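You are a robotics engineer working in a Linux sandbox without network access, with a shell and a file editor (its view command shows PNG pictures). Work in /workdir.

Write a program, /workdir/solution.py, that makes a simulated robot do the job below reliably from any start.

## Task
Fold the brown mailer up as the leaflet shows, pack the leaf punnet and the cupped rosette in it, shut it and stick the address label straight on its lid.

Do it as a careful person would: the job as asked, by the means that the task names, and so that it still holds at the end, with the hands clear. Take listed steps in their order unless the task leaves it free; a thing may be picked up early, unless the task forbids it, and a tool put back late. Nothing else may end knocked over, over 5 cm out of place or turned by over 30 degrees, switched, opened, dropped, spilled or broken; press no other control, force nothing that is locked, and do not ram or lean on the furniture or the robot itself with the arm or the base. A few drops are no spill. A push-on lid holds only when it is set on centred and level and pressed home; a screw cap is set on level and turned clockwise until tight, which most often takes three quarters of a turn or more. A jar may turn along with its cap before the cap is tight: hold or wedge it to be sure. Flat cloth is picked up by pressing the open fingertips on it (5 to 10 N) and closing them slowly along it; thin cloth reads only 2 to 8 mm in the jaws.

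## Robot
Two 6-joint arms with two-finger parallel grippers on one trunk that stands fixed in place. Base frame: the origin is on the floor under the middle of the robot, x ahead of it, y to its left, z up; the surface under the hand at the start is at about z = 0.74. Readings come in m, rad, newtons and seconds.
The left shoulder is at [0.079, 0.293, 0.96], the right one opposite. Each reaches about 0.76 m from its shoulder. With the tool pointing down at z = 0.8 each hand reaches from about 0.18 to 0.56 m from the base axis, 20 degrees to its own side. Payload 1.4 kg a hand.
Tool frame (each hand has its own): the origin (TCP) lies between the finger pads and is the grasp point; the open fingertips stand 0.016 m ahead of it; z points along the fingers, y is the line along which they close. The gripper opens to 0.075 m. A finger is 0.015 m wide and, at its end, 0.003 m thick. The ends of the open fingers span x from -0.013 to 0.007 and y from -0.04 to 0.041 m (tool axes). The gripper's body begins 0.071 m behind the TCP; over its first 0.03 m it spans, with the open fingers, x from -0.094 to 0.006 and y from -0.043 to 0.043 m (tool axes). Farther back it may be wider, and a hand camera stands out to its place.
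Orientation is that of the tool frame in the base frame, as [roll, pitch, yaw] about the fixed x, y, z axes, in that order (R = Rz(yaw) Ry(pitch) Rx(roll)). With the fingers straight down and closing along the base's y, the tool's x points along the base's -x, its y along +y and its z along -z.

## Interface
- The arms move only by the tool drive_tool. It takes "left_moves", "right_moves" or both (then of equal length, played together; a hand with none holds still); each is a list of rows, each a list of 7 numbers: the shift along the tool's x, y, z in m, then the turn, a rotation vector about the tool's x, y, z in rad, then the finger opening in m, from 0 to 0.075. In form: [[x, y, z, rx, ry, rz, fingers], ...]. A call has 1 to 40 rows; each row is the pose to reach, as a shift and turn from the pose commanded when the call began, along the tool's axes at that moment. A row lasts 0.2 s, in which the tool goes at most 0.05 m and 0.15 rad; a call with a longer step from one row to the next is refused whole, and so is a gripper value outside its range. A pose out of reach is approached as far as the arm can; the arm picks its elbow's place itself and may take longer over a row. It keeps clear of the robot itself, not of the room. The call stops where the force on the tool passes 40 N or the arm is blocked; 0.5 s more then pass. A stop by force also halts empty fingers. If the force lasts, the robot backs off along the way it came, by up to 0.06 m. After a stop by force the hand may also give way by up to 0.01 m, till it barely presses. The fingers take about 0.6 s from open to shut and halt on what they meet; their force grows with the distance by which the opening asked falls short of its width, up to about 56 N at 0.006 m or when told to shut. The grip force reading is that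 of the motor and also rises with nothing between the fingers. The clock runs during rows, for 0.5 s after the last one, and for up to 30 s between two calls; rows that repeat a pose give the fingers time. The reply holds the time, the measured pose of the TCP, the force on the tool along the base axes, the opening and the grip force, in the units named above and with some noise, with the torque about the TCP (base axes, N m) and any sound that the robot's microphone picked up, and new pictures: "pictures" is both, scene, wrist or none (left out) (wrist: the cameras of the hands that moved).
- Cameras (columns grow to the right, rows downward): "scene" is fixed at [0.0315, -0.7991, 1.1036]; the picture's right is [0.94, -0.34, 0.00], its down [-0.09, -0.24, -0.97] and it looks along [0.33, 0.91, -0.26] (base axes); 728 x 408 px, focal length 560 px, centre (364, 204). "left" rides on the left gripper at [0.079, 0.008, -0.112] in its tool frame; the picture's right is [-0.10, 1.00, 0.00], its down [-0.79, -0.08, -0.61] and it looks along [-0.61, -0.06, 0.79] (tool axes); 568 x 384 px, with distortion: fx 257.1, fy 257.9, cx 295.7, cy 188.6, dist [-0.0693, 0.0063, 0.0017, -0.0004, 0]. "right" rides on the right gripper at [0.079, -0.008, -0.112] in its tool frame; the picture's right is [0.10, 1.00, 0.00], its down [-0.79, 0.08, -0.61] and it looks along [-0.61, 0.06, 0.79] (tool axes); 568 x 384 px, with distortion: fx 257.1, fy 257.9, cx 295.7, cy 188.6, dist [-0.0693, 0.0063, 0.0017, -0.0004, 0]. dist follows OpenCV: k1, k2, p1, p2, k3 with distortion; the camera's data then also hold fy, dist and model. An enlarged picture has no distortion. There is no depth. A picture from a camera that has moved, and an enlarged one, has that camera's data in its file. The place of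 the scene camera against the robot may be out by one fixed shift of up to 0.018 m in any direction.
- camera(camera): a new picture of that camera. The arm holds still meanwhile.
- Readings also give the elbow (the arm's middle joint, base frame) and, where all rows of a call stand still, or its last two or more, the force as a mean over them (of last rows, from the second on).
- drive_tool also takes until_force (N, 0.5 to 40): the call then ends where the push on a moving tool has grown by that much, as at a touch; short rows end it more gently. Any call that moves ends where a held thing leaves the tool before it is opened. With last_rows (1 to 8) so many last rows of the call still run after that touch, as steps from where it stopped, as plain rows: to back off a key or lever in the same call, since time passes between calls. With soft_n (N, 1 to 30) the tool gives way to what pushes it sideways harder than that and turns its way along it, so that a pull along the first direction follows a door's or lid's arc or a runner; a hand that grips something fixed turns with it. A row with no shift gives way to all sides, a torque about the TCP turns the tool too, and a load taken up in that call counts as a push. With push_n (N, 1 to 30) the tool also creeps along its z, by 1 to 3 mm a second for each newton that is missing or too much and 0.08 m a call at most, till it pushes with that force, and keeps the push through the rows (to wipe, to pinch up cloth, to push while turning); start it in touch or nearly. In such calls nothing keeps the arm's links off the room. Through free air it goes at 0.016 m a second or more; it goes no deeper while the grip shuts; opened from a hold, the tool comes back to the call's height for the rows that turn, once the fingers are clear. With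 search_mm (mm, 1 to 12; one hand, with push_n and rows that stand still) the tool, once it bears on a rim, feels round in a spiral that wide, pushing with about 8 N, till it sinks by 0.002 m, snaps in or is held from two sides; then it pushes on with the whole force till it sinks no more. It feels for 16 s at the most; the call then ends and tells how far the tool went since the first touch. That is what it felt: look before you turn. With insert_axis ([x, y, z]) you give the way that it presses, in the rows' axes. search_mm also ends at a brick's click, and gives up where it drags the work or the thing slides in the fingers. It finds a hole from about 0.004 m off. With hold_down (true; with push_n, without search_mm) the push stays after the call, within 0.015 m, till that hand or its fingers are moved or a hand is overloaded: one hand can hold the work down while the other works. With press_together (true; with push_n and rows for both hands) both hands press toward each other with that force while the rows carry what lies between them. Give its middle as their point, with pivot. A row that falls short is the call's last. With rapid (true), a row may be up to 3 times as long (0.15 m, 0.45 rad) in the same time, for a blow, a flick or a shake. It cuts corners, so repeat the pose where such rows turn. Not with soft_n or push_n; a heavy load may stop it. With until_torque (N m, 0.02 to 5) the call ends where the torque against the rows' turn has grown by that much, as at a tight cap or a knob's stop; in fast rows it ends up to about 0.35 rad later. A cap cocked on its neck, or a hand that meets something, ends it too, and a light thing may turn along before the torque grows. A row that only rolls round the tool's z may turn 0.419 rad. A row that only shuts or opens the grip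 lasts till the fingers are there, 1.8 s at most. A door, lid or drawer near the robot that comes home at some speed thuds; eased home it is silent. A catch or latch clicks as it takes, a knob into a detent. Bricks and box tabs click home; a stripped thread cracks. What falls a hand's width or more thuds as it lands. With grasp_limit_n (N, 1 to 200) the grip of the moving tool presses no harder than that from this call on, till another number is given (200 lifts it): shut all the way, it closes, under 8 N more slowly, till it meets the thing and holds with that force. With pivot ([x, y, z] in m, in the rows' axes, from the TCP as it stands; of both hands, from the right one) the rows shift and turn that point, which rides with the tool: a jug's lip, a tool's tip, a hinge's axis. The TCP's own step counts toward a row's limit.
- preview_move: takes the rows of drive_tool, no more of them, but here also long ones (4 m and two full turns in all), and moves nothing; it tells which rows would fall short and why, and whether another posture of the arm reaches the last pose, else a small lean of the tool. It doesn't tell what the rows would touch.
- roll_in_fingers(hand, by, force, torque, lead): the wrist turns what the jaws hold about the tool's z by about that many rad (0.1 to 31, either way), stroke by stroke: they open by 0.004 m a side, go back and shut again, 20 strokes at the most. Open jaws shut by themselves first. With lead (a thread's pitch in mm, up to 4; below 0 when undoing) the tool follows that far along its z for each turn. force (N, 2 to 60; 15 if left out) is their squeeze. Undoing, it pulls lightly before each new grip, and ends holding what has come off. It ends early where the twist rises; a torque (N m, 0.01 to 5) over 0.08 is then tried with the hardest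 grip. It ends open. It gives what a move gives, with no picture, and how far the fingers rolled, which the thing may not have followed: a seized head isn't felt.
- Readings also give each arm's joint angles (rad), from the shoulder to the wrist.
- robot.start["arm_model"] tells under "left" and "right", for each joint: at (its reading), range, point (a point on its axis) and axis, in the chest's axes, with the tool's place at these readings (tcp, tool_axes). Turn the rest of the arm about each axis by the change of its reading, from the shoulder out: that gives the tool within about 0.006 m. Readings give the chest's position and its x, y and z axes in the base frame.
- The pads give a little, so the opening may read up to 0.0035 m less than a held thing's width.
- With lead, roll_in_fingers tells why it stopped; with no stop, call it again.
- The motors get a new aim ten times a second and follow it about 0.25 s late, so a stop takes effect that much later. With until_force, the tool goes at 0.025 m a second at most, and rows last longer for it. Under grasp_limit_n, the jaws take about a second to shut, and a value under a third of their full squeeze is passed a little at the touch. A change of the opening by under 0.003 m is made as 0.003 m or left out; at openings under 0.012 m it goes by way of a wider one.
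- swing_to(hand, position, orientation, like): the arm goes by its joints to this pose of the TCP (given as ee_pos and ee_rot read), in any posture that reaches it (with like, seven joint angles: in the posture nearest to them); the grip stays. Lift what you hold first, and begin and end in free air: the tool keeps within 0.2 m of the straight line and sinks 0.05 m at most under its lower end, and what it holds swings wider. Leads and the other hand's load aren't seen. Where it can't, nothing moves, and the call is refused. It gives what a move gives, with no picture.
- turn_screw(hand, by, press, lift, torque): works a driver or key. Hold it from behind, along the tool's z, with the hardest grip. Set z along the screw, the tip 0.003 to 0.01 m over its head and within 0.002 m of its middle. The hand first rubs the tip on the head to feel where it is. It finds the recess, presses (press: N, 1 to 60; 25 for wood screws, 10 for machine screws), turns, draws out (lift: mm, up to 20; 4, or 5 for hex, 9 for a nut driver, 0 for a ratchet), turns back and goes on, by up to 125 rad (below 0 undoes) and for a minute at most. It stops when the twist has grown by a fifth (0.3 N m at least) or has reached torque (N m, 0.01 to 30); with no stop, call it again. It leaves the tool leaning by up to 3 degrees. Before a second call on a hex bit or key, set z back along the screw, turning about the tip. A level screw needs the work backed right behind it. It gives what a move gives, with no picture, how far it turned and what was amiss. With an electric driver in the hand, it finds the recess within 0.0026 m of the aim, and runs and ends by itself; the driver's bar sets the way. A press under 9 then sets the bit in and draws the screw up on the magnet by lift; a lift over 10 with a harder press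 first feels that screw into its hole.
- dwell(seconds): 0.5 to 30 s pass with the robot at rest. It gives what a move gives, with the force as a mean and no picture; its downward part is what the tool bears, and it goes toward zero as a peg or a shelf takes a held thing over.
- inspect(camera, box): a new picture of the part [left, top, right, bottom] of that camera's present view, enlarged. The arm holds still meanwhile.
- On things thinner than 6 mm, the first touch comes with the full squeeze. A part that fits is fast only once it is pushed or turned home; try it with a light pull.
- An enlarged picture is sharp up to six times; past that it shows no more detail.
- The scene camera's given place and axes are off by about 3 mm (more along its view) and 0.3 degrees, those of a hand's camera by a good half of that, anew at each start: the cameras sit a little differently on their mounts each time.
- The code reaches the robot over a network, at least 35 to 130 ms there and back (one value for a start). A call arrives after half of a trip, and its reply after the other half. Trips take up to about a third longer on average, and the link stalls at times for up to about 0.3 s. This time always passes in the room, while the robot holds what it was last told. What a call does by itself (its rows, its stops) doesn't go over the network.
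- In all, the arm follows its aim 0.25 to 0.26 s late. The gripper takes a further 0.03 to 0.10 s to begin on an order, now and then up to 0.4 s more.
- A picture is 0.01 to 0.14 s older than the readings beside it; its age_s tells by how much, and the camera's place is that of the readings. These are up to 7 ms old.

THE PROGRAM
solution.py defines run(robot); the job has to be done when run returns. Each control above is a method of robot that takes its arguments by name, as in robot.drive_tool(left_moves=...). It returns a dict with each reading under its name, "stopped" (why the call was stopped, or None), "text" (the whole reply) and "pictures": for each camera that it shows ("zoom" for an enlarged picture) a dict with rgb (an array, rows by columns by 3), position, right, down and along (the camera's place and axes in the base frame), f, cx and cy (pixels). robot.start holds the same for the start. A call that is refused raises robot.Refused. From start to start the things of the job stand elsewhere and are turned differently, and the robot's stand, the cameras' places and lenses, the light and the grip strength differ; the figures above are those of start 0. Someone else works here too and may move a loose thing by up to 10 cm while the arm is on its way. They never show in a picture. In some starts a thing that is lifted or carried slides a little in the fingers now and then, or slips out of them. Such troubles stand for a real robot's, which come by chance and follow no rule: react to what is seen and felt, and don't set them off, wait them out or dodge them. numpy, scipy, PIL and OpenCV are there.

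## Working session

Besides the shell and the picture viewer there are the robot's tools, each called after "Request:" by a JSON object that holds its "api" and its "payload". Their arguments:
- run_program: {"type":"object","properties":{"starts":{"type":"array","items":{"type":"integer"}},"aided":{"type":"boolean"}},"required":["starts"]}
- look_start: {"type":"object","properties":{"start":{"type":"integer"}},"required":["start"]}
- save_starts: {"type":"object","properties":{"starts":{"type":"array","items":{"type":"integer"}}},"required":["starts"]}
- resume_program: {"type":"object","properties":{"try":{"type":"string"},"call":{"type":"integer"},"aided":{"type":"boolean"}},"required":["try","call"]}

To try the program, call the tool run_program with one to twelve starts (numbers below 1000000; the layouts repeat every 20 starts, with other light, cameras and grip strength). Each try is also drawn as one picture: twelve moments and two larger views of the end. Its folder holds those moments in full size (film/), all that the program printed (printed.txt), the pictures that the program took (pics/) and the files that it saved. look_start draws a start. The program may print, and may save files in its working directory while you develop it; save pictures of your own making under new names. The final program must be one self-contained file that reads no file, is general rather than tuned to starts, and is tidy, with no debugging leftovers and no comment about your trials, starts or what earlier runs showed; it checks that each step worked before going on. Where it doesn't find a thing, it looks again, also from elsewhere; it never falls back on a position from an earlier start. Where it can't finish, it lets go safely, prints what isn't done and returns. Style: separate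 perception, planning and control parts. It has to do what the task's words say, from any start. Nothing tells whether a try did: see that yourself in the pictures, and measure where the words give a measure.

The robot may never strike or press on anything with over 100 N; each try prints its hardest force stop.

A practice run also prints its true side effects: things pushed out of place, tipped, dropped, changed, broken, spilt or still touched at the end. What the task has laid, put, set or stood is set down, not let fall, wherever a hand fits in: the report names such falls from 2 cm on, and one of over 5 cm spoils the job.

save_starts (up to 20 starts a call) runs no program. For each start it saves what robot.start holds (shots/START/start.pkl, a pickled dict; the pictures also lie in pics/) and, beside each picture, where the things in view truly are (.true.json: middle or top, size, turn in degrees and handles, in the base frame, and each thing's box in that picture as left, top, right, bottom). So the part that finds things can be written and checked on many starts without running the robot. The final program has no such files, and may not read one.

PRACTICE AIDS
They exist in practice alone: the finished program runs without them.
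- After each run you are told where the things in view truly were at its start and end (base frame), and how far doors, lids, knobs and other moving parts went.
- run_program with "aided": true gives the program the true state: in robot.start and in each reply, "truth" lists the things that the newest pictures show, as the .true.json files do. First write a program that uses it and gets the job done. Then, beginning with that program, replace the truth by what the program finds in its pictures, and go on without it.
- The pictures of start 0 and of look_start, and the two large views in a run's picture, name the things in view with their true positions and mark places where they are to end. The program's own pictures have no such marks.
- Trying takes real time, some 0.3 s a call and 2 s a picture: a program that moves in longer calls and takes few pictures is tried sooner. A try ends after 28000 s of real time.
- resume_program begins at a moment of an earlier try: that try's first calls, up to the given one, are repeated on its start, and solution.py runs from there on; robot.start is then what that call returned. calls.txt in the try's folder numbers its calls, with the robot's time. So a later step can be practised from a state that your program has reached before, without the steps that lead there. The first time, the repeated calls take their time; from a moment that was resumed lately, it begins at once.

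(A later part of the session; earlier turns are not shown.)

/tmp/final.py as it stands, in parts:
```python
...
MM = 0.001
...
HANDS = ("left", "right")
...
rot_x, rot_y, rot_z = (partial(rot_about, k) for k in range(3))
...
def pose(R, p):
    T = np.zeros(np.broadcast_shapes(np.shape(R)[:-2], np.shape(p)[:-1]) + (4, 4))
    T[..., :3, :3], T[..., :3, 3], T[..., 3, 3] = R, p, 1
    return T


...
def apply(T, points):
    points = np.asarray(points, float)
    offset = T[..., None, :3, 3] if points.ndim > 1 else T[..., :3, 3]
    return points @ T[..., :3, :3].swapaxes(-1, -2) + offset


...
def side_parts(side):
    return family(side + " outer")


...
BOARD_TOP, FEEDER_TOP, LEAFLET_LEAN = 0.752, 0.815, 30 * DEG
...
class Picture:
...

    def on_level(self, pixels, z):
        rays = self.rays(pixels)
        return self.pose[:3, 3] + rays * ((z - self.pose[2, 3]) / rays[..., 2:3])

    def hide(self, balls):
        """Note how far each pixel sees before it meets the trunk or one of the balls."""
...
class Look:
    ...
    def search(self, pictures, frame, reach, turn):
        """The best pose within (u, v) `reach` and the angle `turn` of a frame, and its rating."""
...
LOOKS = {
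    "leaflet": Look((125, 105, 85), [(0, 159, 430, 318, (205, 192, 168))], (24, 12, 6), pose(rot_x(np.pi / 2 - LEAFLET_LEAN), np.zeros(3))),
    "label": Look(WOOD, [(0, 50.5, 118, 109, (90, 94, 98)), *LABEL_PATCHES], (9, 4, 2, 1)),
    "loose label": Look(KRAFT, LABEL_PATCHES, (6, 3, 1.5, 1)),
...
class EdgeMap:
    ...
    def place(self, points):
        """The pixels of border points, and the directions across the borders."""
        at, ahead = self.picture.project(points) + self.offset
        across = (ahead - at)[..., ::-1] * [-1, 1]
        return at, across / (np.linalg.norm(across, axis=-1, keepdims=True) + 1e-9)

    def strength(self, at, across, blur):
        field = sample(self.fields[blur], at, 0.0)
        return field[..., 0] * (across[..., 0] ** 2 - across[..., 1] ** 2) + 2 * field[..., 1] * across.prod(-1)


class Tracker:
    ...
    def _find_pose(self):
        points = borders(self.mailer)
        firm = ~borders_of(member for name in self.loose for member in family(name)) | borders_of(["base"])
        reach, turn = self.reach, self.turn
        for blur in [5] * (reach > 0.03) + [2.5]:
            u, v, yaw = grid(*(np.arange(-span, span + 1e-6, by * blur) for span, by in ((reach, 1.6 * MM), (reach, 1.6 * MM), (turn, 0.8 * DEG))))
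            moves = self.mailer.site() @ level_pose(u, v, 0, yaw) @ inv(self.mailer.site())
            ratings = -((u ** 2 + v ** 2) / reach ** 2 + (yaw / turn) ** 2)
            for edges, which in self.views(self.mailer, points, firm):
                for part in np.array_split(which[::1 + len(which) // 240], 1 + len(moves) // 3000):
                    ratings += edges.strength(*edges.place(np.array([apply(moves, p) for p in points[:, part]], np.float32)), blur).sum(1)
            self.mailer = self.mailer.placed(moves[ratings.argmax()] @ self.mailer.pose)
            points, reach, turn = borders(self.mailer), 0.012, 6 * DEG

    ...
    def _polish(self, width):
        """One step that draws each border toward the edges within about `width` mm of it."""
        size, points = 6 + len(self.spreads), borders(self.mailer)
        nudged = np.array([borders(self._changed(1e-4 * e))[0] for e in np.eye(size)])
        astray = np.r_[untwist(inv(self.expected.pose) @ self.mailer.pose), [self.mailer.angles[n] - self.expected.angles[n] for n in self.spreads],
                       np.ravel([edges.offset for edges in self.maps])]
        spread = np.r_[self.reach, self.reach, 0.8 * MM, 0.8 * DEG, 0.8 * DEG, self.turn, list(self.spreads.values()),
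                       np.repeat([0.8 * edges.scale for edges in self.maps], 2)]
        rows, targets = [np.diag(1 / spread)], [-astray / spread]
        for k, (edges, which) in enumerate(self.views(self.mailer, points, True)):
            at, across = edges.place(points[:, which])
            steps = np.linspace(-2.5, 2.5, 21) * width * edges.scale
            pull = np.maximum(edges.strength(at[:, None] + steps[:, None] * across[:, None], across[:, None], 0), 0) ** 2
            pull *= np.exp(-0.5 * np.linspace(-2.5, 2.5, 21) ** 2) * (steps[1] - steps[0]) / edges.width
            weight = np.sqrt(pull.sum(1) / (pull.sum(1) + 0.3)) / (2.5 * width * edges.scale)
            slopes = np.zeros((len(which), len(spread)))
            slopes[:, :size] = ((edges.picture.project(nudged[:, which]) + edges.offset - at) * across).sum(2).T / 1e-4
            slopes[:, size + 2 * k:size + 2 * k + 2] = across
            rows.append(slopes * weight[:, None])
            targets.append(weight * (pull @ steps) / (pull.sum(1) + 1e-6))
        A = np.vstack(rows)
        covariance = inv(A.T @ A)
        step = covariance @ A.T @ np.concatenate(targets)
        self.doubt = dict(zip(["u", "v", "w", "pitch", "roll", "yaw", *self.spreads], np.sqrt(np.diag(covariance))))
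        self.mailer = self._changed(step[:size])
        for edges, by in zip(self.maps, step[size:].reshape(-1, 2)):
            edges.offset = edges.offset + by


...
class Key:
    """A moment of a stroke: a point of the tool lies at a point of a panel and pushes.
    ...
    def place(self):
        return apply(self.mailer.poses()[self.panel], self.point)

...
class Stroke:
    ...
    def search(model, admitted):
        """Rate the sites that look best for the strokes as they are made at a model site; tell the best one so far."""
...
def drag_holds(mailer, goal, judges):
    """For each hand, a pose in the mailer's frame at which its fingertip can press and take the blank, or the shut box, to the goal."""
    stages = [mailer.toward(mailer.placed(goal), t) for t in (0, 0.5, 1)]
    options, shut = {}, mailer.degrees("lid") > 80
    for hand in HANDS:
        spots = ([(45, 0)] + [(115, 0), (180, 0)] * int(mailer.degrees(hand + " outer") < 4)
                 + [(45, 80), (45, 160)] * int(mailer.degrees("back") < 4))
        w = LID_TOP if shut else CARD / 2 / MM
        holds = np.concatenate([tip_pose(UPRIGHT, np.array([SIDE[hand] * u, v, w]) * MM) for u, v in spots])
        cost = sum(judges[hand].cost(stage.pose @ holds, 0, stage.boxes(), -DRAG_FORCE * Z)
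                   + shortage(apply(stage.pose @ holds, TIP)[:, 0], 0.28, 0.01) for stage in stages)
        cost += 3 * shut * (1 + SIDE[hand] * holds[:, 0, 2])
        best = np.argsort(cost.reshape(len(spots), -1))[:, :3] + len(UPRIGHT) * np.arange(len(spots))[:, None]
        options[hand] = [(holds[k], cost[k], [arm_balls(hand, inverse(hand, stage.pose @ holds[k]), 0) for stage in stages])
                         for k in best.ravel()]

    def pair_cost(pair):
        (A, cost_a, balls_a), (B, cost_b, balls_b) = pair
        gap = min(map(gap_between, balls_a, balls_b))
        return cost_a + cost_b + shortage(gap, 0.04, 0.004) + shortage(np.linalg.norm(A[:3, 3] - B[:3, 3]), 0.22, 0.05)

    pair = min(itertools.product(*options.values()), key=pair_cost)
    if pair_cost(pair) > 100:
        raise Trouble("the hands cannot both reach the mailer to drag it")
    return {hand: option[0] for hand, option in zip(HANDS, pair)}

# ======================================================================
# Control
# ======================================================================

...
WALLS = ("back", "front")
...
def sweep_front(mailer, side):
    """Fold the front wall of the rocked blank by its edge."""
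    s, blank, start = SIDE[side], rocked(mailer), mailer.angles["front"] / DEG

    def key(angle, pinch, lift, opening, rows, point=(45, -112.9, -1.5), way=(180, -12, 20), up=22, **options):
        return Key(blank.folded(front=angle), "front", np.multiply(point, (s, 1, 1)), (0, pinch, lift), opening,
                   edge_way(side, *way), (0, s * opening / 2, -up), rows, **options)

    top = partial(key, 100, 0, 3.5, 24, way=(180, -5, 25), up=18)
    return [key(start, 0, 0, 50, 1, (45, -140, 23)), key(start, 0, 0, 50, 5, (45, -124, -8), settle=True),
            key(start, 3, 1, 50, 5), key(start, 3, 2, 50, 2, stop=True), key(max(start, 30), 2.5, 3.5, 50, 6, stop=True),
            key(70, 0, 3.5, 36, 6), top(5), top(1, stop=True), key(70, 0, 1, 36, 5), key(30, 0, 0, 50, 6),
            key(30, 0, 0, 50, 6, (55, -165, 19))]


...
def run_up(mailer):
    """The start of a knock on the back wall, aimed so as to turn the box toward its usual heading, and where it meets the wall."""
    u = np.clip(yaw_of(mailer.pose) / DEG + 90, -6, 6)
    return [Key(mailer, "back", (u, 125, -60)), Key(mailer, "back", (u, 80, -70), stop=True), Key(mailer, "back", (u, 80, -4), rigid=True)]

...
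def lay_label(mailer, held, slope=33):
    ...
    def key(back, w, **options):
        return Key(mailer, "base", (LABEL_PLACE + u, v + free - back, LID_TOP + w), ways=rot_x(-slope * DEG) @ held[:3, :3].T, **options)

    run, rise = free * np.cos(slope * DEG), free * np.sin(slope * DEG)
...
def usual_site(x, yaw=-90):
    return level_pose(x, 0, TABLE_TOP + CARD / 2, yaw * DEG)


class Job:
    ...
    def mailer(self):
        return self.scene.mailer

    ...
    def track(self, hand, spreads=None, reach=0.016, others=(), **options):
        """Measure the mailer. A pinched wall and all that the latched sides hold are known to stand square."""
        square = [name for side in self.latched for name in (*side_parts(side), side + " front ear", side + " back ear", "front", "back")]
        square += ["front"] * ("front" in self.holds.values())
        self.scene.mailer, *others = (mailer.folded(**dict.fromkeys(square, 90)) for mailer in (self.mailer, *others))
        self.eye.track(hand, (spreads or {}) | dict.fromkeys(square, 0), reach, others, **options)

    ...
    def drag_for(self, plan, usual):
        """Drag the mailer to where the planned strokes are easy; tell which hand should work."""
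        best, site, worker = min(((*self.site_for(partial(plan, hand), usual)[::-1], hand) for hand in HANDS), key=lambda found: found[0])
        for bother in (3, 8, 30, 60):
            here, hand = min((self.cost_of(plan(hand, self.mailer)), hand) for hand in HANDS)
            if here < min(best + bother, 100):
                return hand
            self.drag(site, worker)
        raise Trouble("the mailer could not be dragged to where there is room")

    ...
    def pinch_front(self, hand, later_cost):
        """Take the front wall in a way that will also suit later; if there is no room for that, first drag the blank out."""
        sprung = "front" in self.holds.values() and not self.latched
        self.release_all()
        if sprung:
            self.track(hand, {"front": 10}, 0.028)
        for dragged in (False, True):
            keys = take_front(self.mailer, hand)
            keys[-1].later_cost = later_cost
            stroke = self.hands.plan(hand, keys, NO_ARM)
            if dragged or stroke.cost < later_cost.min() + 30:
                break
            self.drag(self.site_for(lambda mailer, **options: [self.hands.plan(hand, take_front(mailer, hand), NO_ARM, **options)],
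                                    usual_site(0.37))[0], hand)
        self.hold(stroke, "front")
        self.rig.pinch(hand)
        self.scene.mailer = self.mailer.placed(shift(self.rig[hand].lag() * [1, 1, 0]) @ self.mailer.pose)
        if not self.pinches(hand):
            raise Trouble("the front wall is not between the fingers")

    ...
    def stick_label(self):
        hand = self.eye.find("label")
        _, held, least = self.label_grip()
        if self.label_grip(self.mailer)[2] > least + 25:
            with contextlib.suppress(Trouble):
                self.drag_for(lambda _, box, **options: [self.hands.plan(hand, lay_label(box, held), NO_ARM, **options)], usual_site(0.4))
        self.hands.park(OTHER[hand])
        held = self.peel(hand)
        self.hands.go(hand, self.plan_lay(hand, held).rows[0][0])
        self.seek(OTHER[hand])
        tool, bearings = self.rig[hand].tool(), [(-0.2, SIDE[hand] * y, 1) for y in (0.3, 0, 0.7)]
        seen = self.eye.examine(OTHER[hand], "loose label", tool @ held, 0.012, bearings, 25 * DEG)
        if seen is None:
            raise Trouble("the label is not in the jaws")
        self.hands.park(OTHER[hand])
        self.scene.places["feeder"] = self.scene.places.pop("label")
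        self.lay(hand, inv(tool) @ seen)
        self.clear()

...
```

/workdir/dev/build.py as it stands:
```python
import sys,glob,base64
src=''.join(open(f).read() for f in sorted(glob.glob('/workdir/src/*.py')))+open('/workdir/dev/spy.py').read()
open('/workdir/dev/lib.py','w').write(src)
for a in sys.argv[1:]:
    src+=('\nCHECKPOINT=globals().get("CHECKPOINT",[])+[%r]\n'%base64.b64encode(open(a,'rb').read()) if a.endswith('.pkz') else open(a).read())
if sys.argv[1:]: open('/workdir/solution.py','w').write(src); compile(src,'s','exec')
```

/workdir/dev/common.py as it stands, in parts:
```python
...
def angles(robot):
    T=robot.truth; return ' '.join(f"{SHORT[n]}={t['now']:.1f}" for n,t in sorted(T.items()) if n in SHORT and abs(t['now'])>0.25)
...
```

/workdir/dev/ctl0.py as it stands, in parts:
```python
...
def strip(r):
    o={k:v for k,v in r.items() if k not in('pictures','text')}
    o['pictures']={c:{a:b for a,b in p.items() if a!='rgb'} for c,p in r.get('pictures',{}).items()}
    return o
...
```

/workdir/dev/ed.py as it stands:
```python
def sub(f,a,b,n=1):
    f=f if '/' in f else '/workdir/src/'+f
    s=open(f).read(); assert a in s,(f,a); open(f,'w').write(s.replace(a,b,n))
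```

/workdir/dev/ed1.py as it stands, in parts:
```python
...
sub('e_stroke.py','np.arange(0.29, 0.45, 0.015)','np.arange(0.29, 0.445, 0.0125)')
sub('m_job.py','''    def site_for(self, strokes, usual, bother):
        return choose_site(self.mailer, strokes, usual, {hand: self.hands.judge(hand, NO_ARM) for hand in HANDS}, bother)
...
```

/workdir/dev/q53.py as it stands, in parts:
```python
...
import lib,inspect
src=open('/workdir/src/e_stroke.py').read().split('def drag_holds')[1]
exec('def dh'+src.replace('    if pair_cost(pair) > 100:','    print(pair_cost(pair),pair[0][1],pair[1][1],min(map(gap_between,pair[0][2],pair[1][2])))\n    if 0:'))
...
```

```bash
cd /workdir; cp -r src src_old24; cd dev; python3 - <<'E'
from ed import sub
import re
p='/workdir/src/d_track.py'; s=open(p).read(); s=re.sub(r'\btrials\b','rivals',s); s=re.sub(r'\btrial\b','rival',s); open(p,'w').write(s)
sub('c_cam.py','''    def on_level(self, pixels, z):
        rays = self.rays(pixels)
        return self.pose[:3, 3] + rays * ((z - self.pose[2, 3]) / rays[..., 2:3])

''','')
sub('d_things.py','(24, 12, 6), pose(rot_x(np.pi / 2 - LEAFLET_LEAN)','(24, 12, 6),\n                    pose(rot_x(np.pi / 2 - LEAFLET_LEAN)')
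sub('d_track.py','by * blur) for span, by in ((reach, 1.6 * MM)','by * blur)\n                               for span, by in ((reach, 1.6 * MM)')
sub('d_track.py','''                    ratings += edges.strength(*edges.place(np.array([apply(moves, p) for p in points[:, part]], np.float32)), blur).sum(1)''',
'''                    moved = np.array([apply(moves, p) for p in points[:, part]], np.float32)
                    ratings += edges.strength(*edges.place(moved), blur).sum(1)''')
sub('d_track.py','self.mailer.pose), [self.mailer.angles[n] - self.expected','self.mailer.pose),\n                       [self.mailer.angles[n] - self.expected')
sub('e_stroke.py',"""For each hand, a pose in the mailer's frame at which its fingertip can press and take the blank, or the shut box, to the goal.""","""For each hand, a pose in the mailer's frame at which its fingertip can drag the blank or shut box to the goal.""")
sub('i_lid.py','stop=True), Key(mailer, "back", (u, 80, -4), rigid=True)]','stop=True),\n            Key(mailer, "back", (u, 80, -4), rigid=True)]')
sub('j_label.py','LID_TOP + w), ways=rot_x(-slope','LID_TOP + w),\n                   ways=rot_x(-slope')
sub('m_job.py','''square = [name for side in self.latched for name in (*side_parts(side), side + " front ear", side + " back ear", "front", "back")]''','''square = [name for side in self.latched for name in (*side_parts(side), side + " front ear", side + " back ear", *WALLS)]''')
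sub('m_job.py','''hand) for hand in HANDS), key=lambda found: found[0])''','''hand) for hand in HANDS),
                                 key=lambda found: found[0])''')
sub('m_job.py','''NO_ARM, **options)], usual_site(0.4))''','''NO_ARM, **options)],
                              usual_site(0.4))''')
sub('f_ctl.py','# Control\n','# Control: the arms and their sensors\n')
import glob
for f in sorted(glob.glob('/workdir/src/*.py')):
    s=open(f).read().strip('\n')+'\n'
    open(f,'w').write(s if 'a_geom' in f else '\n\n'+s)
E
cd ..; grep -n "^WALLS" src/*.py; git -C . status >/dev/null 2>&1; mv src/l_eye.py src/d_view.py; mv src/f_ctl.py src/k_ctl.py; cat src/*.py > /tmp/final.py; cd /tmp; python3 -c "import final; print('ok')"; cd /workdir; ls src; sed -n 175,182p src/d_track.py
```

```text
src/g_folds.py:8:WALLS = ("back", "front")
a_geom.py
b_body.py
b_box.py
b_scene.py
c_cam.py
d_flat.py
d_things.py
d_track.py
d_view.py
e_plan.py
e_stroke.py
g_folds.py
h_goods.py
i_lid.py
j_label.py
k_ctl.py
k_hands.py
m_job.py
    def _polish(self, width):
        """One step that draws each border toward the edges within about `width` mm of it."""
        size, points = 6 + len(self.spreads), borders(self.mailer)
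        nudged = np.array([borders(self._changed(1e-4 * e))[0] for e in np.eye(size)])
        astray = np.r_[untwist(inv(self.expected.pose) @ self.mailer.pose),
                       [self.mailer.angles[n] - self.expected.angles[n] for n in self.spreads],
                       np.ravel([edges.offset for edges in self.maps])]
        spread = np.r_[self.reach, self.reach, 0.8 * MM, 0.8 * DEG, 0.8 * DEG, self.turn, list(self.spreads.values()),Traceback (most recent call last):
  File "<string>", line 1, in <module>
    import final; print('ok')
    ^^^^^^^^^^^^
  File "/tmp/final.py", line 1046, in <module>
    VIEW_WAYS = orientation_grid(40, 16, 52 * DEG)
                ^^^^^^^^^^^^^^^^
NameError: name 'orientation_grid' is not defined
```

```bash
cd /workdir; python3 - <<'E'
import re
s=open('src/e_stroke.py').read()
m=re.search(r'def orientation_grid\(.*?\n\n\n',s,re.S); print(m[0])
open('src/e_stroke.py','w').write(s.replace(m[0],''))
open('src/a_geom.py','a').write('\n\n'+m[0].rstrip('\n')+'\n')
E
cat src/*.py > /tmp/final.py; cd /tmp; python3 -c "import final; print('ok')"; cd /workdir; head -20 src/e_stroke.py; sed -n 1,30p dev/fake.py | cut -c1-200; tail -12 dev/fake.py | cut -c1-220
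```

```text
def orientation_grid(leans=90, rolls=24, widest=66 * DEG):
    """Evenly spread orientations of a tool that points more or less down."""
    k = np.arange(leans)
    by, toward = np.arccos(1 - (1 - np.cos(widest)) * k / (leans - 1)), k * np.pi * (3 - np.sqrt(5))
    leaned = rot_z(toward) @ rot_y(by) @ rot_z(-toward)
    return (leaned[:, None] @ rot_z(np.arange(rolls) * 2 * np.pi / rolls) @ DOWN).reshape(-1, 3, 3)



ok


# ======================================================================
# Planning: strokes of a hand on the mailer
# ======================================================================

ANY_WAY = orientation_grid()
NO_ARM = np.array([[0, 0, 0, 0.001]])
TABLE = (shift([0.5, 0.0, TABLE_TOP - 0.1]), cuboid(2.0, 2.0, 0.2))


def shortage(have, want, scale):
    return (np.maximum(want - have, 0) / scale) ** 2


class Key:
    """A moment of a stroke: a point of the tool lies at a point of a panel and pushes.

    Lengths are in mm and forces in N, along the axes of the flat blank; `ways` are the tool's allowed orientations
    in the level frame of the mailer, `later_push` is a downward push that is to follow at this pose, and `shy` is
# offline dry run: a robot that goes exactly where it is told, eyes replaced by the expected state
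import sys,pickle,json,os; os.makedirs('/tmp/fake',exist_ok=True)
exec(open('/workdir/dev/lib.py').read()); exec(open('/workdir/dev/full.py').read()); os.chdir('/tmp/fake')
def truth_of(n):
    T={}
    for c in('scene','left','right'):
        for t in json.load(open(f'/workdir/shots/{n}/pics/000_{c}.true.json'))['things']: T[t['name']]=t
    return T
class Fake:
    Refused=RuntimeError
    def __init__(s,n):
        s.start=pickle.load(open(f'/workdir/shots/{n}/start.pkl','rb')); s.T={h:read_pose(s.start,h) for h in HANDS}; s.w={h:.075 for h in HANDS}; s.t=0; s.block=0
    def reply(s):
        r={'text':'heard: click'*(s.block==.009),'stopped':None,'time':s.t}
        for h in HANDS: r|={h+'_ee_pos':s.T[h][:3,3],h+'_ee_rot':Rotation.from_matrix(s.T[h][:3,:3]).as_euler('xyz'),h+'_grip_width':max(s.w[h],s.block,.0025),h+'_contact_force':[0,0,0],h+'_grip_force
        return r
    def drive_tool(s,grasp_limit_n=None,**k):
        if grasp_limit_n: s.block=.05*(grasp_limit_n<6)+.009*(grasp_limit_n in(9,45))
        for h in HANDS:
            m=k.get(h+'_moves')
            if m: s.T[h]=s.T[h]@twist(np.array(m[-1][:6])); s.w[h]=m[-1][6]; n=len(m)
        s.t+=.2*n+.5; return s.reply()
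    def dwell(s,seconds): s.t+=seconds; return s.reply()
def dry(n,places=None):
    global say
    job=begin(Fake(n)); T=truth_of(n); sc=job.scene; m=T['brown mailer']
    Rig.settle=lambda *a,**k:True; Hands.insist=lambda *a:0; Arm.learn=lambda s:0
    Arm.tool=lambda s:getattr(s,'goal',forward(s.hand,s.joints))
    sc.mailer=Mailer(level_pose(*m['centre'][:2],.7415,m['yaw']*DEG)); sc.unexplored=set()
    sc.places=places(n,T)
    Eye.track=tr; Eye.find=lambda s,name:nearest_hand(s.scene.places[name])
    Eye.examine=lambda s,hand,name,guess,reach,bearings=(None,),turn=0:(bearings[0] is None or s.aim(hand,apply(guess,.05*np.eye(3)[:2]),.22,bearings[0]),guess)[1]
    if os.environ.get('L'): Job.fold_sides=lambda s,f=Job.fold_sides:(f(s),setattr(s.scene,'mailer',s.mailer.folded(lid=13)))
    for h in HANDS: job.hands.park(h,OPEN)
    DEV['stage']='raising the walls'; go_on(job)
def places(n,T):
    P={k:level_pose(*T[v]['centre'][:2],.815 if k=='label' else .752,T[v]['yaw']*DEG) for k,v in TN.items() if v in T}
    P.setdefault('label',level_pose(.4,-.42,.815,-np.pi/2)); P.setdefault('board',P['punnet']@shift([0,.05,0]))
    for k,v in(('punnet',-.05),('rosette',.05)): P.setdefault(k,P['board']@shift([0,v,0]))
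    P['leaflet']=level_pose(.565 if n in(5,7,14,18) else .62,0,.74,-np.pi/2); return P
if __name__=='__main__':
    say=print; dry(int(sys.argv[1]),places)
```

```bash
cd /workdir; cat > dev/final.sh <<'E'
#!/bin/bash
cd /workdir; cat src/*.py > solution.py
python3 - <<'P'
import symtable,builtins
src=open('solution.py').read(); g={}; exec(compile(src,'s','exec'),g)
def walk(t):
    for s in t.get_symbols():
        if s.is_global() and s.is_referenced() and s.get_name() not in g and not hasattr(builtins,s.get_name()): print('UNDEFINED',t.get_name(),s.get_name())
    for c in t.get_children(): walk(c)
walk(symtable.symtable(src,'s','exec')); print('final form,',src.count('\n'),'lines')
P
E
chmod +x dev/final.sh; dev/final.sh; grep -n "class Spy" -A32 dev/spy.py | cut -c1-200; grep -n "robot\." src/*.py | cut -c1-190; cd dev; python3 build.py
```

```text
UNDEFINED top hand
UNDEFINED top side
UNDEFINED top u
UNDEFINED top v
UNDEFINED top colour
final form, 3250 lines
6:class Spy:
7-    def __init__(s,robot,calls=0): s._r=robot; s.calls=calls; s.start=robot.start; s.Refused=robot.Refused; s.truth={}; s.seen={}
8-    def __getattr__(s,n):
9-        f=getattr(s._r,n)
10-        def g(**k):
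11-            r=f(**k); s.calls+=1
12-            with open('log.txt','a') as o: o.write(f"#{s.calls} {n} { {a:(len(b) if isinstance(b,list) else b) for a,b in k.items()} }\n"+'\n'.join(l for l in r['text'].split('\n') if 'truth' not i
13-            if r.get('truth') and r.get('pictures'): s.truth={t['name'].replace('brown mailer ',''):t for t in r['truth']}; s.seen.update(s.truth)
14-            if r.get('stopped') or 'short' in r['text']: say('  !!',s.calls,r.get('stopped'),[l[:200] for l in r['text'].split('\n') if 'short' in l])
15-            for l in r['text'].split('\n'):
16-                if 'sound' in l or 'click' in l or 'thud' in l or 'heard' in l: say('  ~~',s.calls,l[:150])
17-            return r
18-        return g
19-def _plain(o):
20-    if isinstance(o,Spy): return None
21-    if type(o).__module__==Spy.__module__: return ('@',type(o).__name__,{k:_plain(v) for k,v in o.__dict__.items() if k!='reply'})
22-    if isinstance(o,dict): return {k:_plain(v) for k,v in o.items()}
23-    if isinstance(o,(list,tuple)): return type(o)(_plain(v) for v in o)
24-    return o
25-def _rich(o):
26-    if isinstance(o,tuple) and len(o)==3 and isinstance(o[0],str) and o[0]=='@':
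27-        x=object.__new__(globals()[o[1]]); x.__dict__.update({k:_rich(v) for k,v in o[2].items()}); return x
28-    if isinstance(o,dict): return {k:_rich(v) for k,v in o.items()}
29-    if isinstance(o,(list,tuple)): return type(o)(_rich(v) for v in o)
30-    return o
31-def keep(name,o): open(name+'.pkz','wb').write(zlib.compress(pickle.dumps(_plain(o)),1))
32-def fetch(f): return _rich(pickle.loads(zlib.decompress(open(f,'rb').read())))
33-def checkpoint(robot,name,*o): keep('ck_'+name,(robot.calls,o)); print('checkpoint',name,'call',robot.calls)
34-def restore(robot):
35-    calls,o=min((_rich(pickle.loads(zlib.decompress(base64.b64decode(c)))) for c in CHECKPOINT),key=lambda c:sum(np.abs(c[1][0][h].joints-inverse(h,read_pose(robot.start,h))).sum() for h in HANDS))
36-    robot=Spy(robot,calls); rig=o[0]; rig.robot=robot; rig.reply=robot.start
37-    for a in rig.arms.values():
38-        for k,v in dict(push=np.zeros(3),habits=np.zeros(13),habit_slopes=np.zeros((6,13)),lessons=[]).items(): a.__dict__.setdefault(k,v)
src/c_cam.py:62:        """Which points, given in the camera's frame, are in the picture and not behind the robot."""
src/k_ctl.py:112:        self.arms = {h: Arm(h, robot.start) for h in HANDS}
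src/k_ctl.py:113:        self.reply = robot.start
src/k_ctl.py:114:        self.lenses = {name: Picture(data) for name, data in robot.start["pictures"].items()}
src/k_ctl.py:115:        self.mounts = {hand: inv(read_pose(robot.start, hand)) @ self.lenses[hand].pose for hand in HANDS}
src/k_ctl.py:142:            self._take(self.robot.drive_tool(**moves, **options))
src/k_ctl.py:164:        with contextlib.suppress(self.robot.Refused):
src/k_ctl.py:165:            self._take(self.robot.swing_to(hand=hand, position=self.reply[hand + "_ee_pos"], orientation=self.reply[hand + "_ee_rot"]))
src/k_ctl.py:232:        self._take(self.robot.dwell(seconds=seconds))
src/k_ctl.py:237:            picture = Picture(self.robot.camera(camera=camera)["pictures"][camera])
src/k_ctl.py:239:            picture = Picture(self.robot.inspect(camera=camera, box=[int(b) for b in box])["pictures"]["zoom"])
src/m_job.py:670:    except (Trouble, robot.Refused) as trouble:
```

Request:
{"api": "run_program", "payload": {"starts": [84,85,86,87,88,89,90,91,92,93]}}

```text
start 84: the program ran to its end; ended at 2184 s after 783 calls; force stops 0; side effects: none; picture: runs/128_start84/film.png
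truly, at the start (base frame, m): brown mailer middle [0.319, -0.107, 0.741], turned -66.0 degrees; leaf punnet middle [0.431, 0.259, 0.76], turned 173.0 degrees; brown mailer inside top [0.323, -0.105, 0.743], turned -66.0 degrees; cupped rosette middle [0.419, 0.16, 0.763], turned 173.0 degrees; address label middle [0.345, -0.481, 0.815], turned -77.0 degrees; brown mailer front wall middle [0.246, -0.139, 0.741], turned to 0.0 degrees (shut 90.0, open 0.0); brown mailer right front ear middle [0.288, -0.232, 0.741], turned to -0.0 degrees (shut 90.0, open 0.0); brown mailer right outer wall middle [0.366, -0.212, 0.741], turned to -0.0 degrees (shut 90.0, open 0.0); brown mailer right wall top middle [0.38, -0.244, 0.741], turned to -0.0 degrees (shut 90.0, open 0.0); brown mailer back wall middle [0.393, -0.074, 0.741], turned to -0.0 degrees (shut 90.0, open 0.0); brown mailer right back ear middle [0.433, -0.167, 0.741], turned to 0.0 degrees (shut 90.0, open 0.0); brown mailer left front ear middle [0.206, -0.046, 0.741], turned to -0.0 degrees (shut 90.0, open 0.0); brown mailer right inner wall middle [0.394, -0.275, 0.741], turned to -0.0 degrees (shut 90.0, open 0.0); brown mailer left outer wall middle [0.273, -0.002, 0.741], turned to -0.0 degrees (shut 90.0, open 0.0); brown mailer left back ear middle [0.35, 0.018, 0.741], turned to 0.0 degrees (shut 90.0, open 0.0); brown mailer left wall top middle [0.258, 0.03, 0.741], turned to -0.0 degrees (shut 90.0, open 0.0)
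truly, at the end (base frame, m): brown mailer middle [0.388, -0.035, 0.741], turned -73.0 degrees; leaf punnet middle [0.399, -0.061, 0.751], turned -163.0 degrees; brown mailer inside top [0.391, -0.034, 0.743], turned -73.0 degrees; cupped rosette middle [0.387, 0.0, 0.754], turned -69.0 degrees; address label middle [0.398, -0.061, 0.804], turned -73.0 degrees; label feeder middle [0.39, -0.471, 0.777], turned -77.0 degrees; small brown potting board middle [0.426, 0.214, 0.746], turned 172.0 degrees; brown mailer right wall top middle [0.412, -0.112, 0.804], turned to 93.7 degrees (shut 90.0, open 0.0); brown mailer right front ear middle [0.385, -0.12, 0.772], turned to 89.4 degrees (shut 90.0, open 0.0); brown mailer right outer wall middle [0.413, -0.115, 0.773], turned to 89.6 degrees (shut 90.0, open 0.0); brown mailer right lid wing middle [0.411, -0.103, 0.779], turned to 89.7 degrees (shut 90.0, open 0.0); brown mailer right inner wall middle [0.41, -0.108, 0.773], turned to 85.7 degrees (shut 90.0, open 0.0); brown mailer left wall top middle [0.364, 0.042, 0.805], turned to 89.3 degrees (shut 90.0, open 0.0); brown mailer lid middle [0.388, -0.035, 0.802], turned to 91.5 degrees (shut 90.0, open 0.0); brown mailer front wall middle [0.34, -0.05, 0.773], turned to 89.2 degrees (shut 90.0, open 0.0); brown mailer tuck flap middle [0.343, -0.049, 0.772], turned to 88.1 degrees (shut 90.0, open 0.0)
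truly, parts that move: brown mailer front wall turns from 90 (shut) to 0 (open) degrees: 0 at the start, 0 to 97.5 on the way, 89.2 at the end; brown mailer right front ear turns from 90 (shut) to 0 (open) degrees: -0 at the start, -5.8 to 158.4 on the way, 89.4 at the end; brown mailer right outer wall turns from 90 (shut) to 0 (open) degrees: -0 at the start, -0.4 to 90.5 on the way, 89.6 at the end; brown mailer right wall top turns from 90 (shut) to 0 (open) degrees: -0 at the start, -0.1 to 99.3 on the way, 93.7 at the end; brown mailer back wall turns from 90 (shut) to 0 (open) degrees: -0 at the start, -0 to 148.8 on the way, 91.2 at the end; brown mailer right back ear turns from 90 (shut) to 0 (open) degrees: 0 at the start, -29.6 to 161.1 on the way, 89.5 at the end; brown mailer left front ear turns from 90 (shut) to 0 (open) degrees: -0 at the start, -1.5 to 158.7 on the way, 89.4 at the end; brown mailer right inner wall turns from 90 (shut) to 0 (open) degrees: -0 at the start, -0 to 111.2 on the way, 85.7 at the end
the left back ear fold: the front wall is not between the fingers; looking again

start 85: the program ran to its end; ended at 2174 s after 781 calls; force stops 0; side effects: none; picture: runs/128_start85/film.png
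truly, at the start (base frame, m): brown mailer middle [0.255, -0.011, 0.741], turned -82.0 degrees; leaf punnet middle [0.49, 0.351, 0.76], turned 130.0 degrees; brown mailer inside top [0.259, -0.011, 0.743], turned -82.0 degrees; cupped rosette middle [0.413, 0.287, 0.763], turned 130.0 degrees; address label middle [0.351, -0.38, 0.815], turned -96.0 degrees; brown mailer left inner wall middle [0.228, 0.171, 0.741], turned to -0.0 degrees (shut 90.0, open 0.0); brown mailer left back ear middle [0.318, 0.1, 0.741], turned to 0.0 degrees (shut 90.0, open 0.0); brown mailer left wall top middle [0.233, 0.137, 0.741], turned to -0.0 degrees (shut 90.0, open 0.0); brown mailer left lid wing middle [0.399, 0.106, 0.741], turned to 0.0 degrees (shut 90.0, open 0.0); small brown potting board middle [0.451, 0.319, 0.746], turned 130.0 degrees; brown mailer left outer wall middle [0.238, 0.103, 0.741], turned to -0.0 degrees (shut 90.0, open 0.0); brown mailer right outer wall middle [0.272, -0.125, 0.741], turned to -0.0 degrees (shut 90.0, open 0.0); brown mailer right wall top middle [0.277, -0.16, 0.741], turned to -0.0 degrees (shut 90.0, open 0.0); brown mailer right front ear middle [0.191, -0.123, 0.741], turned to -0.0 degrees (shut 90.0, open 0.0); brown mailer right back ear middle [0.348, -0.1, 0.741], turned to 0.0 degrees (shut 90.0, open 0.0); brown mailer front wall middle [0.176, -0.023, 0.741], turned to 0.0 degrees (shut 90.0, open 0.0)
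truly, at the end (base frame, m): brown mailer middle [0.371, -0.011, 0.741], turned -72.0 degrees; leaf punnet middle [0.382, -0.038, 0.751], turned -162.0 degrees; cupped rosette middle [0.369, 0.025, 0.754], turned -122.0 degrees; address label middle [0.381, -0.035, 0.804], turned -73.0 degrees; label feeder middle [0.398, -0.385, 0.777], turned -96.0 degrees; small brown potting board middle [0.452, 0.319, 0.746], turned 130.0 degrees; brown mailer right wall top middle [0.395, -0.087, 0.804], turned to 93.6 degrees (shut 90.0, open 0.0); brown mailer left wall top middle [0.347, 0.066, 0.805], turned to 89.1 degrees (shut 90.0, open 0.0); brown mailer right front ear middle [0.369, -0.096, 0.772], turned to 89.4 degrees (shut 90.0, open 0.0); brown mailer right outer wall middle [0.396, -0.091, 0.773], turned to 89.6 degrees (shut 90.0, open 0.0); brown mailer right inner wall middle [0.394, -0.084, 0.773], turned to 85.7 degrees (shut 90.0, open 0.0); brown mailer right lid wing middle [0.395, -0.078, 0.779], turned to 91.4 degrees (shut 90.0, open 0.0); brown mailer left back ear middle [0.373, 0.074, 0.771], turned to 89.4 degrees (shut 90.0, open 0.0); brown mailer left outer wall middle [0.346, 0.069, 0.773], turned to 89.6 degrees (shut 90.0, open 0.0); brown mailer left inner wall middle [0.348, 0.062, 0.774], turned to 90.2 degrees (shut 90.0, open 0.0); brown mailer left lid wing middle [0.352, 0.056, 0.779], turned to 95.1 degrees (shut 90.0, open 0.0)
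truly, parts that move: brown mailer left inner wall turns from 90 (shut) to 0 (open) degrees: -0 at the start, -0 to 110.3 on the way, 90.2 at the end; brown mailer left back ear turns from 90 (shut) to 0 (open) degrees: 0 at the start, -31.8 to 158.6 on the way, 89.4 at the end; brown mailer left wall top turns from 90 (shut) to 0 (open) degrees: -0 at the start, -0.2 to 99.2 on the way, 89.1 at the end; brown mailer left lid wing turns from 90 (shut) to 0 (open) degrees: 0 at the start, -1.5 to 159.1 on the way, 95.1 at the end; brown mailer left outer wall turns from 90 (shut) to 0 (open) degrees: -0 at the start, -0 to 90.5 on the way, 89.6 at the end; brown mailer right outer wall turns from 90 (shut) to 0 (open) degrees: -0 at the start, -0 to 90.5 on the way, 89.6 at the end; brown mailer right wall top turns from 90 (shut) to 0 (open) degrees: -0 at the start, -0.3 to 99 on the way, 93.6 at the end; brown mailer right front ear turns from 90 (shut) to 0 (open) degrees: -0 at the start, -5.9 to 159 on the way, 89.4 at the end
the right back ear fold: the front wall is not between the fingers; looking again

start 86: the program ran to its end; ended at 2071 s after 742 calls; force stops 0; side effects: none; picture: runs/128_start86/film.png
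truly, at the start (base frame, m): brown mailer middle [0.308, -0.117, 0.741], turned -65.0 degrees; leaf punnet middle [0.289, 0.263, 0.76], turned -106.0 degrees; brown mailer inside top [0.312, -0.115, 0.743], turned -65.0 degrees; cupped rosette middle [0.386, 0.236, 0.763], turned -106.0 degrees; address label middle [0.333, -0.387, 0.815], turned -119.0 degrees; brown mailer right outer wall middle [0.357, -0.221, 0.741], turned to -0.0 degrees (shut 90.0, open 0.0); brown mailer right back ear middle [0.423, -0.175, 0.741], turned to 0.0 degrees (shut 90.0, open 0.0); brown mailer left back ear middle [0.337, 0.009, 0.741], turned to 0.0 degrees (shut 90.0, open 0.0); brown mailer right wall top middle [0.372, -0.252, 0.741], turned to -0.0 degrees (shut 90.0, open 0.0); brown mailer back wall middle [0.381, -0.082, 0.741], turned to -0.0 degrees (shut 90.0, open 0.0); brown mailer right front ear middle [0.28, -0.242, 0.741], turned to -0.0 degrees (shut 90.0, open 0.0); brown mailer left inner wall middle [0.23, 0.05, 0.741], turned to -0.0 degrees (shut 90.0, open 0.0); brown mailer left lid wing middle [0.412, 0.037, 0.741], turned to 0.0 degrees (shut 90.0, open 0.0); brown mailer left wall top middle [0.245, 0.019, 0.741], turned to -0.0 degrees (shut 90.0, open 0.0); brown mailer right inner wall middle [0.386, -0.283, 0.741], turned to -0.0 degrees (shut 90.0, open 0.0); brown mailer left outer wall middle [0.259, -0.012, 0.741], turned to -0.0 degrees (shut 90.0, open 0.0)
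truly, at the end (base frame, m): leaf punnet middle [0.387, -0.016, 0.751], turned 166.0 degrees; cupped rosette middle [0.406, 0.045, 0.754], turned -35.0 degrees; address label middle [0.386, -0.016, 0.804], turned -105.0 degrees; label feeder middle [0.374, -0.41, 0.777], turned -119.0 degrees; small brown potting board middle [0.338, 0.249, 0.746], turned -106.0 degrees; brown mailer left wall top middle [0.409, 0.089, 0.804], turned to 94.4 degrees (shut 90.0, open 0.0); brown mailer left front ear middle [0.382, 0.096, 0.772], turned to 89.4 degrees (shut 90.0, open 0.0); brown mailer left outer wall middle [0.41, 0.092, 0.773], turned to 89.6 degrees (shut 90.0, open 0.0); brown mailer right wall top middle [0.371, -0.066, 0.804], turned to 94.5 degrees (shut 90.0, open 0.0); brown mailer left inner wall middle [0.408, 0.086, 0.773], turned to 84.9 degrees (shut 90.0, open 0.0); brown mailer left lid wing middle [0.408, 0.079, 0.779], turned to 95.1 degrees (shut 90.0, open 0.0); brown mailer left back ear middle [0.435, 0.083, 0.771], turned to 89.4 degrees (shut 90.0, open 0.0); brown mailer right outer wall middle [0.37, -0.07, 0.773], turned to 89.6 degrees (shut 90.0, open 0.0); brown mailer right back ear middle [0.397, -0.073, 0.771], turned to 89.4 degrees (shut 90.0, open 0.0); brown mailer right inner wall middle [0.372, -0.063, 0.773], turned to 84.9 degrees (shut 90.0, open 0.0); brown mailer right lid wing middle [0.375, -0.058, 0.779], turned to 91.4 degrees (shut 90.0, open 0.0)
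truly, parts that move: brown mailer right outer wall turns from 90 (shut) to 0 (open) degrees: -0 at the start, -0 to 90.5 on the way, 89.6 at the end; brown mailer right back ear turns from 90 (shut) to 0 (open) degrees: 0 at the start, -27.8 to 154.8 on the way, 89.4 at the end; brown mailer left back ear turns from 90 (shut) to 0 (open) degrees: 0 at the start, -27.8 to 157.9 on the way, 89.4 at the end; brown mailer right wall top turns from 90 (shut) to 0 (open) degrees: -0 at the start, -0.1 to 99.6 on the way, 94.5 at the end; brown mailer back wall turns from 90 (shut) to 0 (open) degrees: -0 at the start, -0 to 148.1 on the way, 91.2 at the end; brown mailer right front ear turns from 90 (shut) to 0 (open) degrees: -0 at the start, -0.2 to 158.8 on the way, 89.4 at the end; brown mailer left inner wall turns from 90 (shut) to 0 (open) degrees: -0 at the start, -0 to 110.1 on the way, 84.9 at the end; brown mailer left lid wing turns from 90 (shut) to 0 (open) degrees: 0 at the start, -5.9 to 159.4 on the way, 95.1 at the end

start 87: the program ran to its end; ended at 2404 s after 849 calls; force stops 2, the hardest at 47 N; side effects: none; picture: runs/128_start87/film.png
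truly, at the start (base frame, m): brown mailer middle [0.248, -0.111, 0.741], turned -85.0 degrees; leaf punnet middle [0.472, 0.195, 0.76], turned 174.0 degrees; brown mailer inside top [0.252, -0.111, 0.743], turned -85.0 degrees; cupped rosette middle [0.461, 0.095, 0.763], turned 174.0 degrees; address label middle [0.309, -0.474, 0.815], turned -103.0 degrees; brown mailer right back ear middle [0.336, -0.205, 0.741], turned to 0.0 degrees (shut 90.0, open 0.0); brown mailer right wall top middle [0.262, -0.261, 0.741], turned to -0.0 degrees (shut 90.0, open 0.0); brown mailer right outer wall middle [0.258, -0.226, 0.741], turned to -0.0 degrees (shut 90.0, open 0.0); brown mailer right inner wall middle [0.265, -0.295, 0.741], turned to -0.0 degrees (shut 90.0, open 0.0); brown mailer right lid wing middle [0.415, -0.191, 0.741], turned to 0.0 degrees (shut 90.0, open 0.0); brown mailer right front ear middle [0.178, -0.22, 0.741], turned to -0.0 degrees (shut 90.0, open 0.0); brown mailer back wall middle [0.328, -0.104, 0.741], turned to -0.0 degrees (shut 90.0, open 0.0); brown mailer lid middle [0.407, -0.097, 0.741], turned to -0.0 degrees (shut 90.0, open 0.0); brown mailer front wall middle [0.168, -0.119, 0.741], turned to 0.0 degrees (shut 90.0, open 0.0); label feeder middle [0.355, -0.484, 0.777], turned -103.0 degrees; brown mailer tuck flap middle [0.481, -0.09, 0.741], turned to -0.0 degrees (shut 90.0, open 0.0)
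truly, at the end (base frame, m): brown mailer middle [0.372, -0.04, 0.741], turned -106.0 degrees; leaf punnet middle [0.368, -0.068, 0.751], turned 165.0 degrees; brown mailer inside top [0.376, -0.041, 0.743], turned -106.0 degrees; cupped rosette middle [0.387, -0.007, 0.754], turned -80.0 degrees; address label middle [0.359, -0.064, 0.804], turned -107.0 degrees; label feeder middle [0.355, -0.484, 0.777], turned -103.0 degrees; brown mailer right wall top middle [0.35, -0.117, 0.805], turned to 84.6 degrees (shut 90.0, open 0.0); brown mailer right outer wall middle [0.349, -0.121, 0.773], turned to 89.6 degrees (shut 90.0, open 0.0); brown mailer right inner wall middle [0.351, -0.114, 0.774], turned to 94.7 degrees (shut 90.0, open 0.0); brown mailer right lid wing middle [0.355, -0.109, 0.779], turned to 93.6 degrees (shut 90.0, open 0.0); brown mailer right front ear middle [0.323, -0.11, 0.772], turned to 89.4 degrees (shut 90.0, open 0.0); brown mailer lid middle [0.372, -0.04, 0.802], turned to 91.5 degrees (shut 90.0, open 0.0); small brown potting board middle [0.466, 0.145, 0.746], turned 174.0 degrees; brown mailer back wall middle [0.418, -0.053, 0.773], turned to 91.2 degrees (shut 90.0, open 0.0); brown mailer left wall top middle [0.393, 0.037, 0.804], turned to 93.8 degrees (shut 90.0, open 0.0); brown mailer tuck flap middle [0.327, -0.028, 0.772], turned to 88.1 degrees (shut 90.0, open 0.0)
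truly, parts that move: brown mailer right back ear turns from 90 (shut) to 0 (open) degrees: 0 at the start, -26.5 to 163.6 on the way, 89.4 at the end; brown mailer right wall top turns from 90 (shut) to 0 (open) degrees: -0 at the start, -0.3 to 98.9 on the way, 84.6 at the end; brown mailer right outer wall turns from 90 (shut) to 0 (open) degrees: -0 at the start, -0 to 90.6 on the way, 89.6 at the end; brown mailer right inner wall turns from 90 (shut) to 0 (open) degrees: -0 at the start, -0 to 111.4 on the way, 94.7 at the end; brown mailer right lid wing turns from 90 (shut) to 0 (open) degrees: 0 at the start, -0.3 to 156.9 on the way, 93.6 at the end; brown mailer right front ear turns from 90 (shut) to 0 (open) degrees: -0 at the start, -6.1 to 161.1 on the way, 89.4 at the end; brown mailer back wall turns from 90 (shut) to 0 (open) degrees: -0 at the start, -0 to 147.4 on the way, 91.2 at the end; brown mailer lid turns from 90 (shut) to 0 (open) degrees: -0 at the start, -10.8 to 91.5 on the way, 91.5 at the end
the right wall: a move was stopped: stopped in row 3 (left hand): the force on the tool passed its limit at 40 N (the readings are from after the stop); the commanded pose is now the measured one; looking again
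the label: the label is not in the jaws; looking again

start 88: the program ran to its end; ended at 2227 s after 788 calls; force stops 0; side effects: none; picture: runs/128_start88/film.png
truly, at the start (base frame, m): brown mailer middle [0.324, -0.048, 0.741], turned -126.0 degrees; leaf punnet middle [0.538, 0.393, 0.76], turned -176.0 degrees; brown mailer inside top [0.327, -0.05, 0.743], turned -126.0 degrees; cupped rosette middle [0.544, 0.293, 0.763], turned -176.0 degrees; address label middle [0.374, -0.317, 0.815], turned -90.0 degrees; brown mailer right outer wall middle [0.256, -0.14, 0.741], turned to -0.0 degrees (shut 90.0, open 0.0); brown mailer right front ear middle [0.2, -0.083, 0.741], turned to -0.0 degrees (shut 90.0, open 0.0); brown mailer right wall top middle [0.235, -0.169, 0.741], turned to -0.0 degrees (shut 90.0, open 0.0); brown mailer right inner wall middle [0.215, -0.196, 0.741], turned to -0.0 degrees (shut 90.0, open 0.0); brown mailer front wall middle [0.259, 0.0, 0.741], turned to 0.0 degrees (shut 90.0, open 0.0); brown mailer right back ear middle [0.328, -0.176, 0.741], turned to 0.0 degrees (shut 90.0, open 0.0); brown mailer back wall middle [0.389, -0.095, 0.741], turned to -0.0 degrees (shut 90.0, open 0.0); brown mailer right lid wing middle [0.396, -0.218, 0.741], turned to 0.0 degrees (shut 90.0, open 0.0); brown mailer left front ear middle [0.32, 0.081, 0.741], turned to -0.0 degrees (shut 90.0, open 0.0); brown mailer left outer wall middle [0.391, 0.045, 0.741], turned to -0.0 degrees (shut 90.0, open 0.0); brown mailer lid middle [0.452, -0.142, 0.741], turned to -0.0 degrees (shut 90.0, open 0.0)
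truly, at the end (base frame, m): leaf punnet middle [0.357, 0.008, 0.751], turned 165.0 degrees; cupped rosette middle [0.386, 0.068, 0.754], turned -110.0 degrees; address label middle [0.361, 0.01, 0.804], turned -107.0 degrees; label feeder middle [0.42, -0.317, 0.777], turned -90.0 degrees; small brown potting board middle [0.541, 0.343, 0.746], turned -176.0 degrees; brown mailer left wall top middle [0.389, 0.113, 0.805], turned to 89.0 degrees (shut 90.0, open 0.0); brown mailer left front ear middle [0.362, 0.121, 0.772], turned to 89.4 degrees (shut 90.0, open 0.0); brown mailer left outer wall middle [0.39, 0.116, 0.773], turned to 89.6 degrees (shut 90.0, open 0.0); brown mailer left inner wall middle [0.388, 0.109, 0.774], turned to 90.3 degrees (shut 90.0, open 0.0); brown mailer left lid wing middle [0.388, 0.103, 0.779], turned to 94.4 degrees (shut 90.0, open 0.0); brown mailer lid middle [0.366, 0.036, 0.802], turned to 91.5 degrees (shut 90.0, open 0.0); brown mailer right wall top middle [0.343, -0.041, 0.805], turned to 85.9 degrees (shut 90.0, open 0.0); brown mailer front wall middle [0.319, 0.05, 0.773], turned to 89.2 degrees (shut 90.0, open 0.0); brown mailer tuck flap middle [0.322, 0.049, 0.772], turned to 88.1 degrees (shut 90.0, open 0.0); brown mailer right outer wall middle [0.342, -0.044, 0.773], turned to 89.6 degrees (shut 90.0, open 0.0); brown mailer right inner wall middle [0.344, -0.037, 0.774], turned to 93.4 degrees (shut 90.0, open 0.0)
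truly, parts that move: brown mailer right outer wall turns from 90 (shut) to 0 (open) degrees: -0 at the start, -0.5 to 90.5 on the way, 89.6 at the end; brown mailer right front ear turns from 90 (shut) to 0 (open) degrees: -0 at the start, -1.7 to 161.5 on the way, 89.4 at the end; brown mailer right wall top turns from 90 (shut) to 0 (open) degrees: -0 at the start, -0.2 to 99.3 on the way, 85.9 at the end; brown mailer right inner wall turns from 90 (shut) to 0 (open) degrees: -0 at the start, -0 to 110.9 on the way, 93.4 at the end; brown mailer front wall turns from 90 (shut) to 0 (open) degrees: 0 at the start, 0 to 100.1 on the way, 89.2 at the end; brown mailer right back ear turns from 90 (shut) to 0 (open) degrees: 0 at the start, -26.6 to 156 on the way, 89.4 at the end; brown mailer back wall turns from 90 (shut) to 0 (open) degrees: -0 at the start, -0 to 147.4 on the way, 91.2 at the end; brown mailer right lid wing turns from 90 (shut) to 0 (open) degrees: 0 at the start, 0 to 156.1 on the way, 93.2 at the end

start 89: the program ran to its end; ended at 2482 s after 897 calls; force stops 0; side effects: none; picture: runs/128_start89/film.png
truly, at the start (base frame, m): brown mailer middle [0.331, -0.024, 0.741], turned -119.0 degrees; leaf punnet middle [0.486, 0.352, 0.76], turned 137.0 degrees; brown mailer inside top [0.335, -0.026, 0.743], turned -119.0 degrees; cupped rosette middle [0.418, 0.278, 0.763], turned 137.0 degrees; address label middle [0.33, -0.34, 0.815], turned -124.0 degrees; brown mailer left front ear middle [0.312, 0.102, 0.741], turned to -0.0 degrees (shut 90.0, open 0.0); brown mailer left outer wall middle [0.387, 0.076, 0.741], turned to -0.0 degrees (shut 90.0, open 0.0); brown mailer left wall top middle [0.404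, 0.106, 0.741], turned to -0.0 degrees (shut 90.0, open 0.0); brown mailer right outer wall middle [0.275, -0.125, 0.741], turned to -0.0 degrees (shut 90.0, open 0.0); brown mailer right back ear middle [0.351, -0.151, 0.741], turned to 0.0 degrees (shut 90.0, open 0.0); brown mailer left inner wall middle [0.421, 0.136, 0.741], turned to -0.0 degrees (shut 90.0, open 0.0); brown mailer right wall top middle [0.258, -0.155, 0.741], turned to -0.0 degrees (shut 90.0, open 0.0); brown mailer front wall middle [0.261, 0.015, 0.741], turned to 0.0 degrees (shut 90.0, open 0.0); brown mailer back wall middle [0.402, -0.064, 0.741], turned to -0.0 degrees (shut 90.0, open 0.0); brown mailer right inner wall middle [0.242, -0.185, 0.741], turned to -0.0 degrees (shut 90.0, open 0.0); brown mailer right front ear middle [0.213, -0.075, 0.741], turned to -0.0 degrees (shut 90.0, open 0.0)
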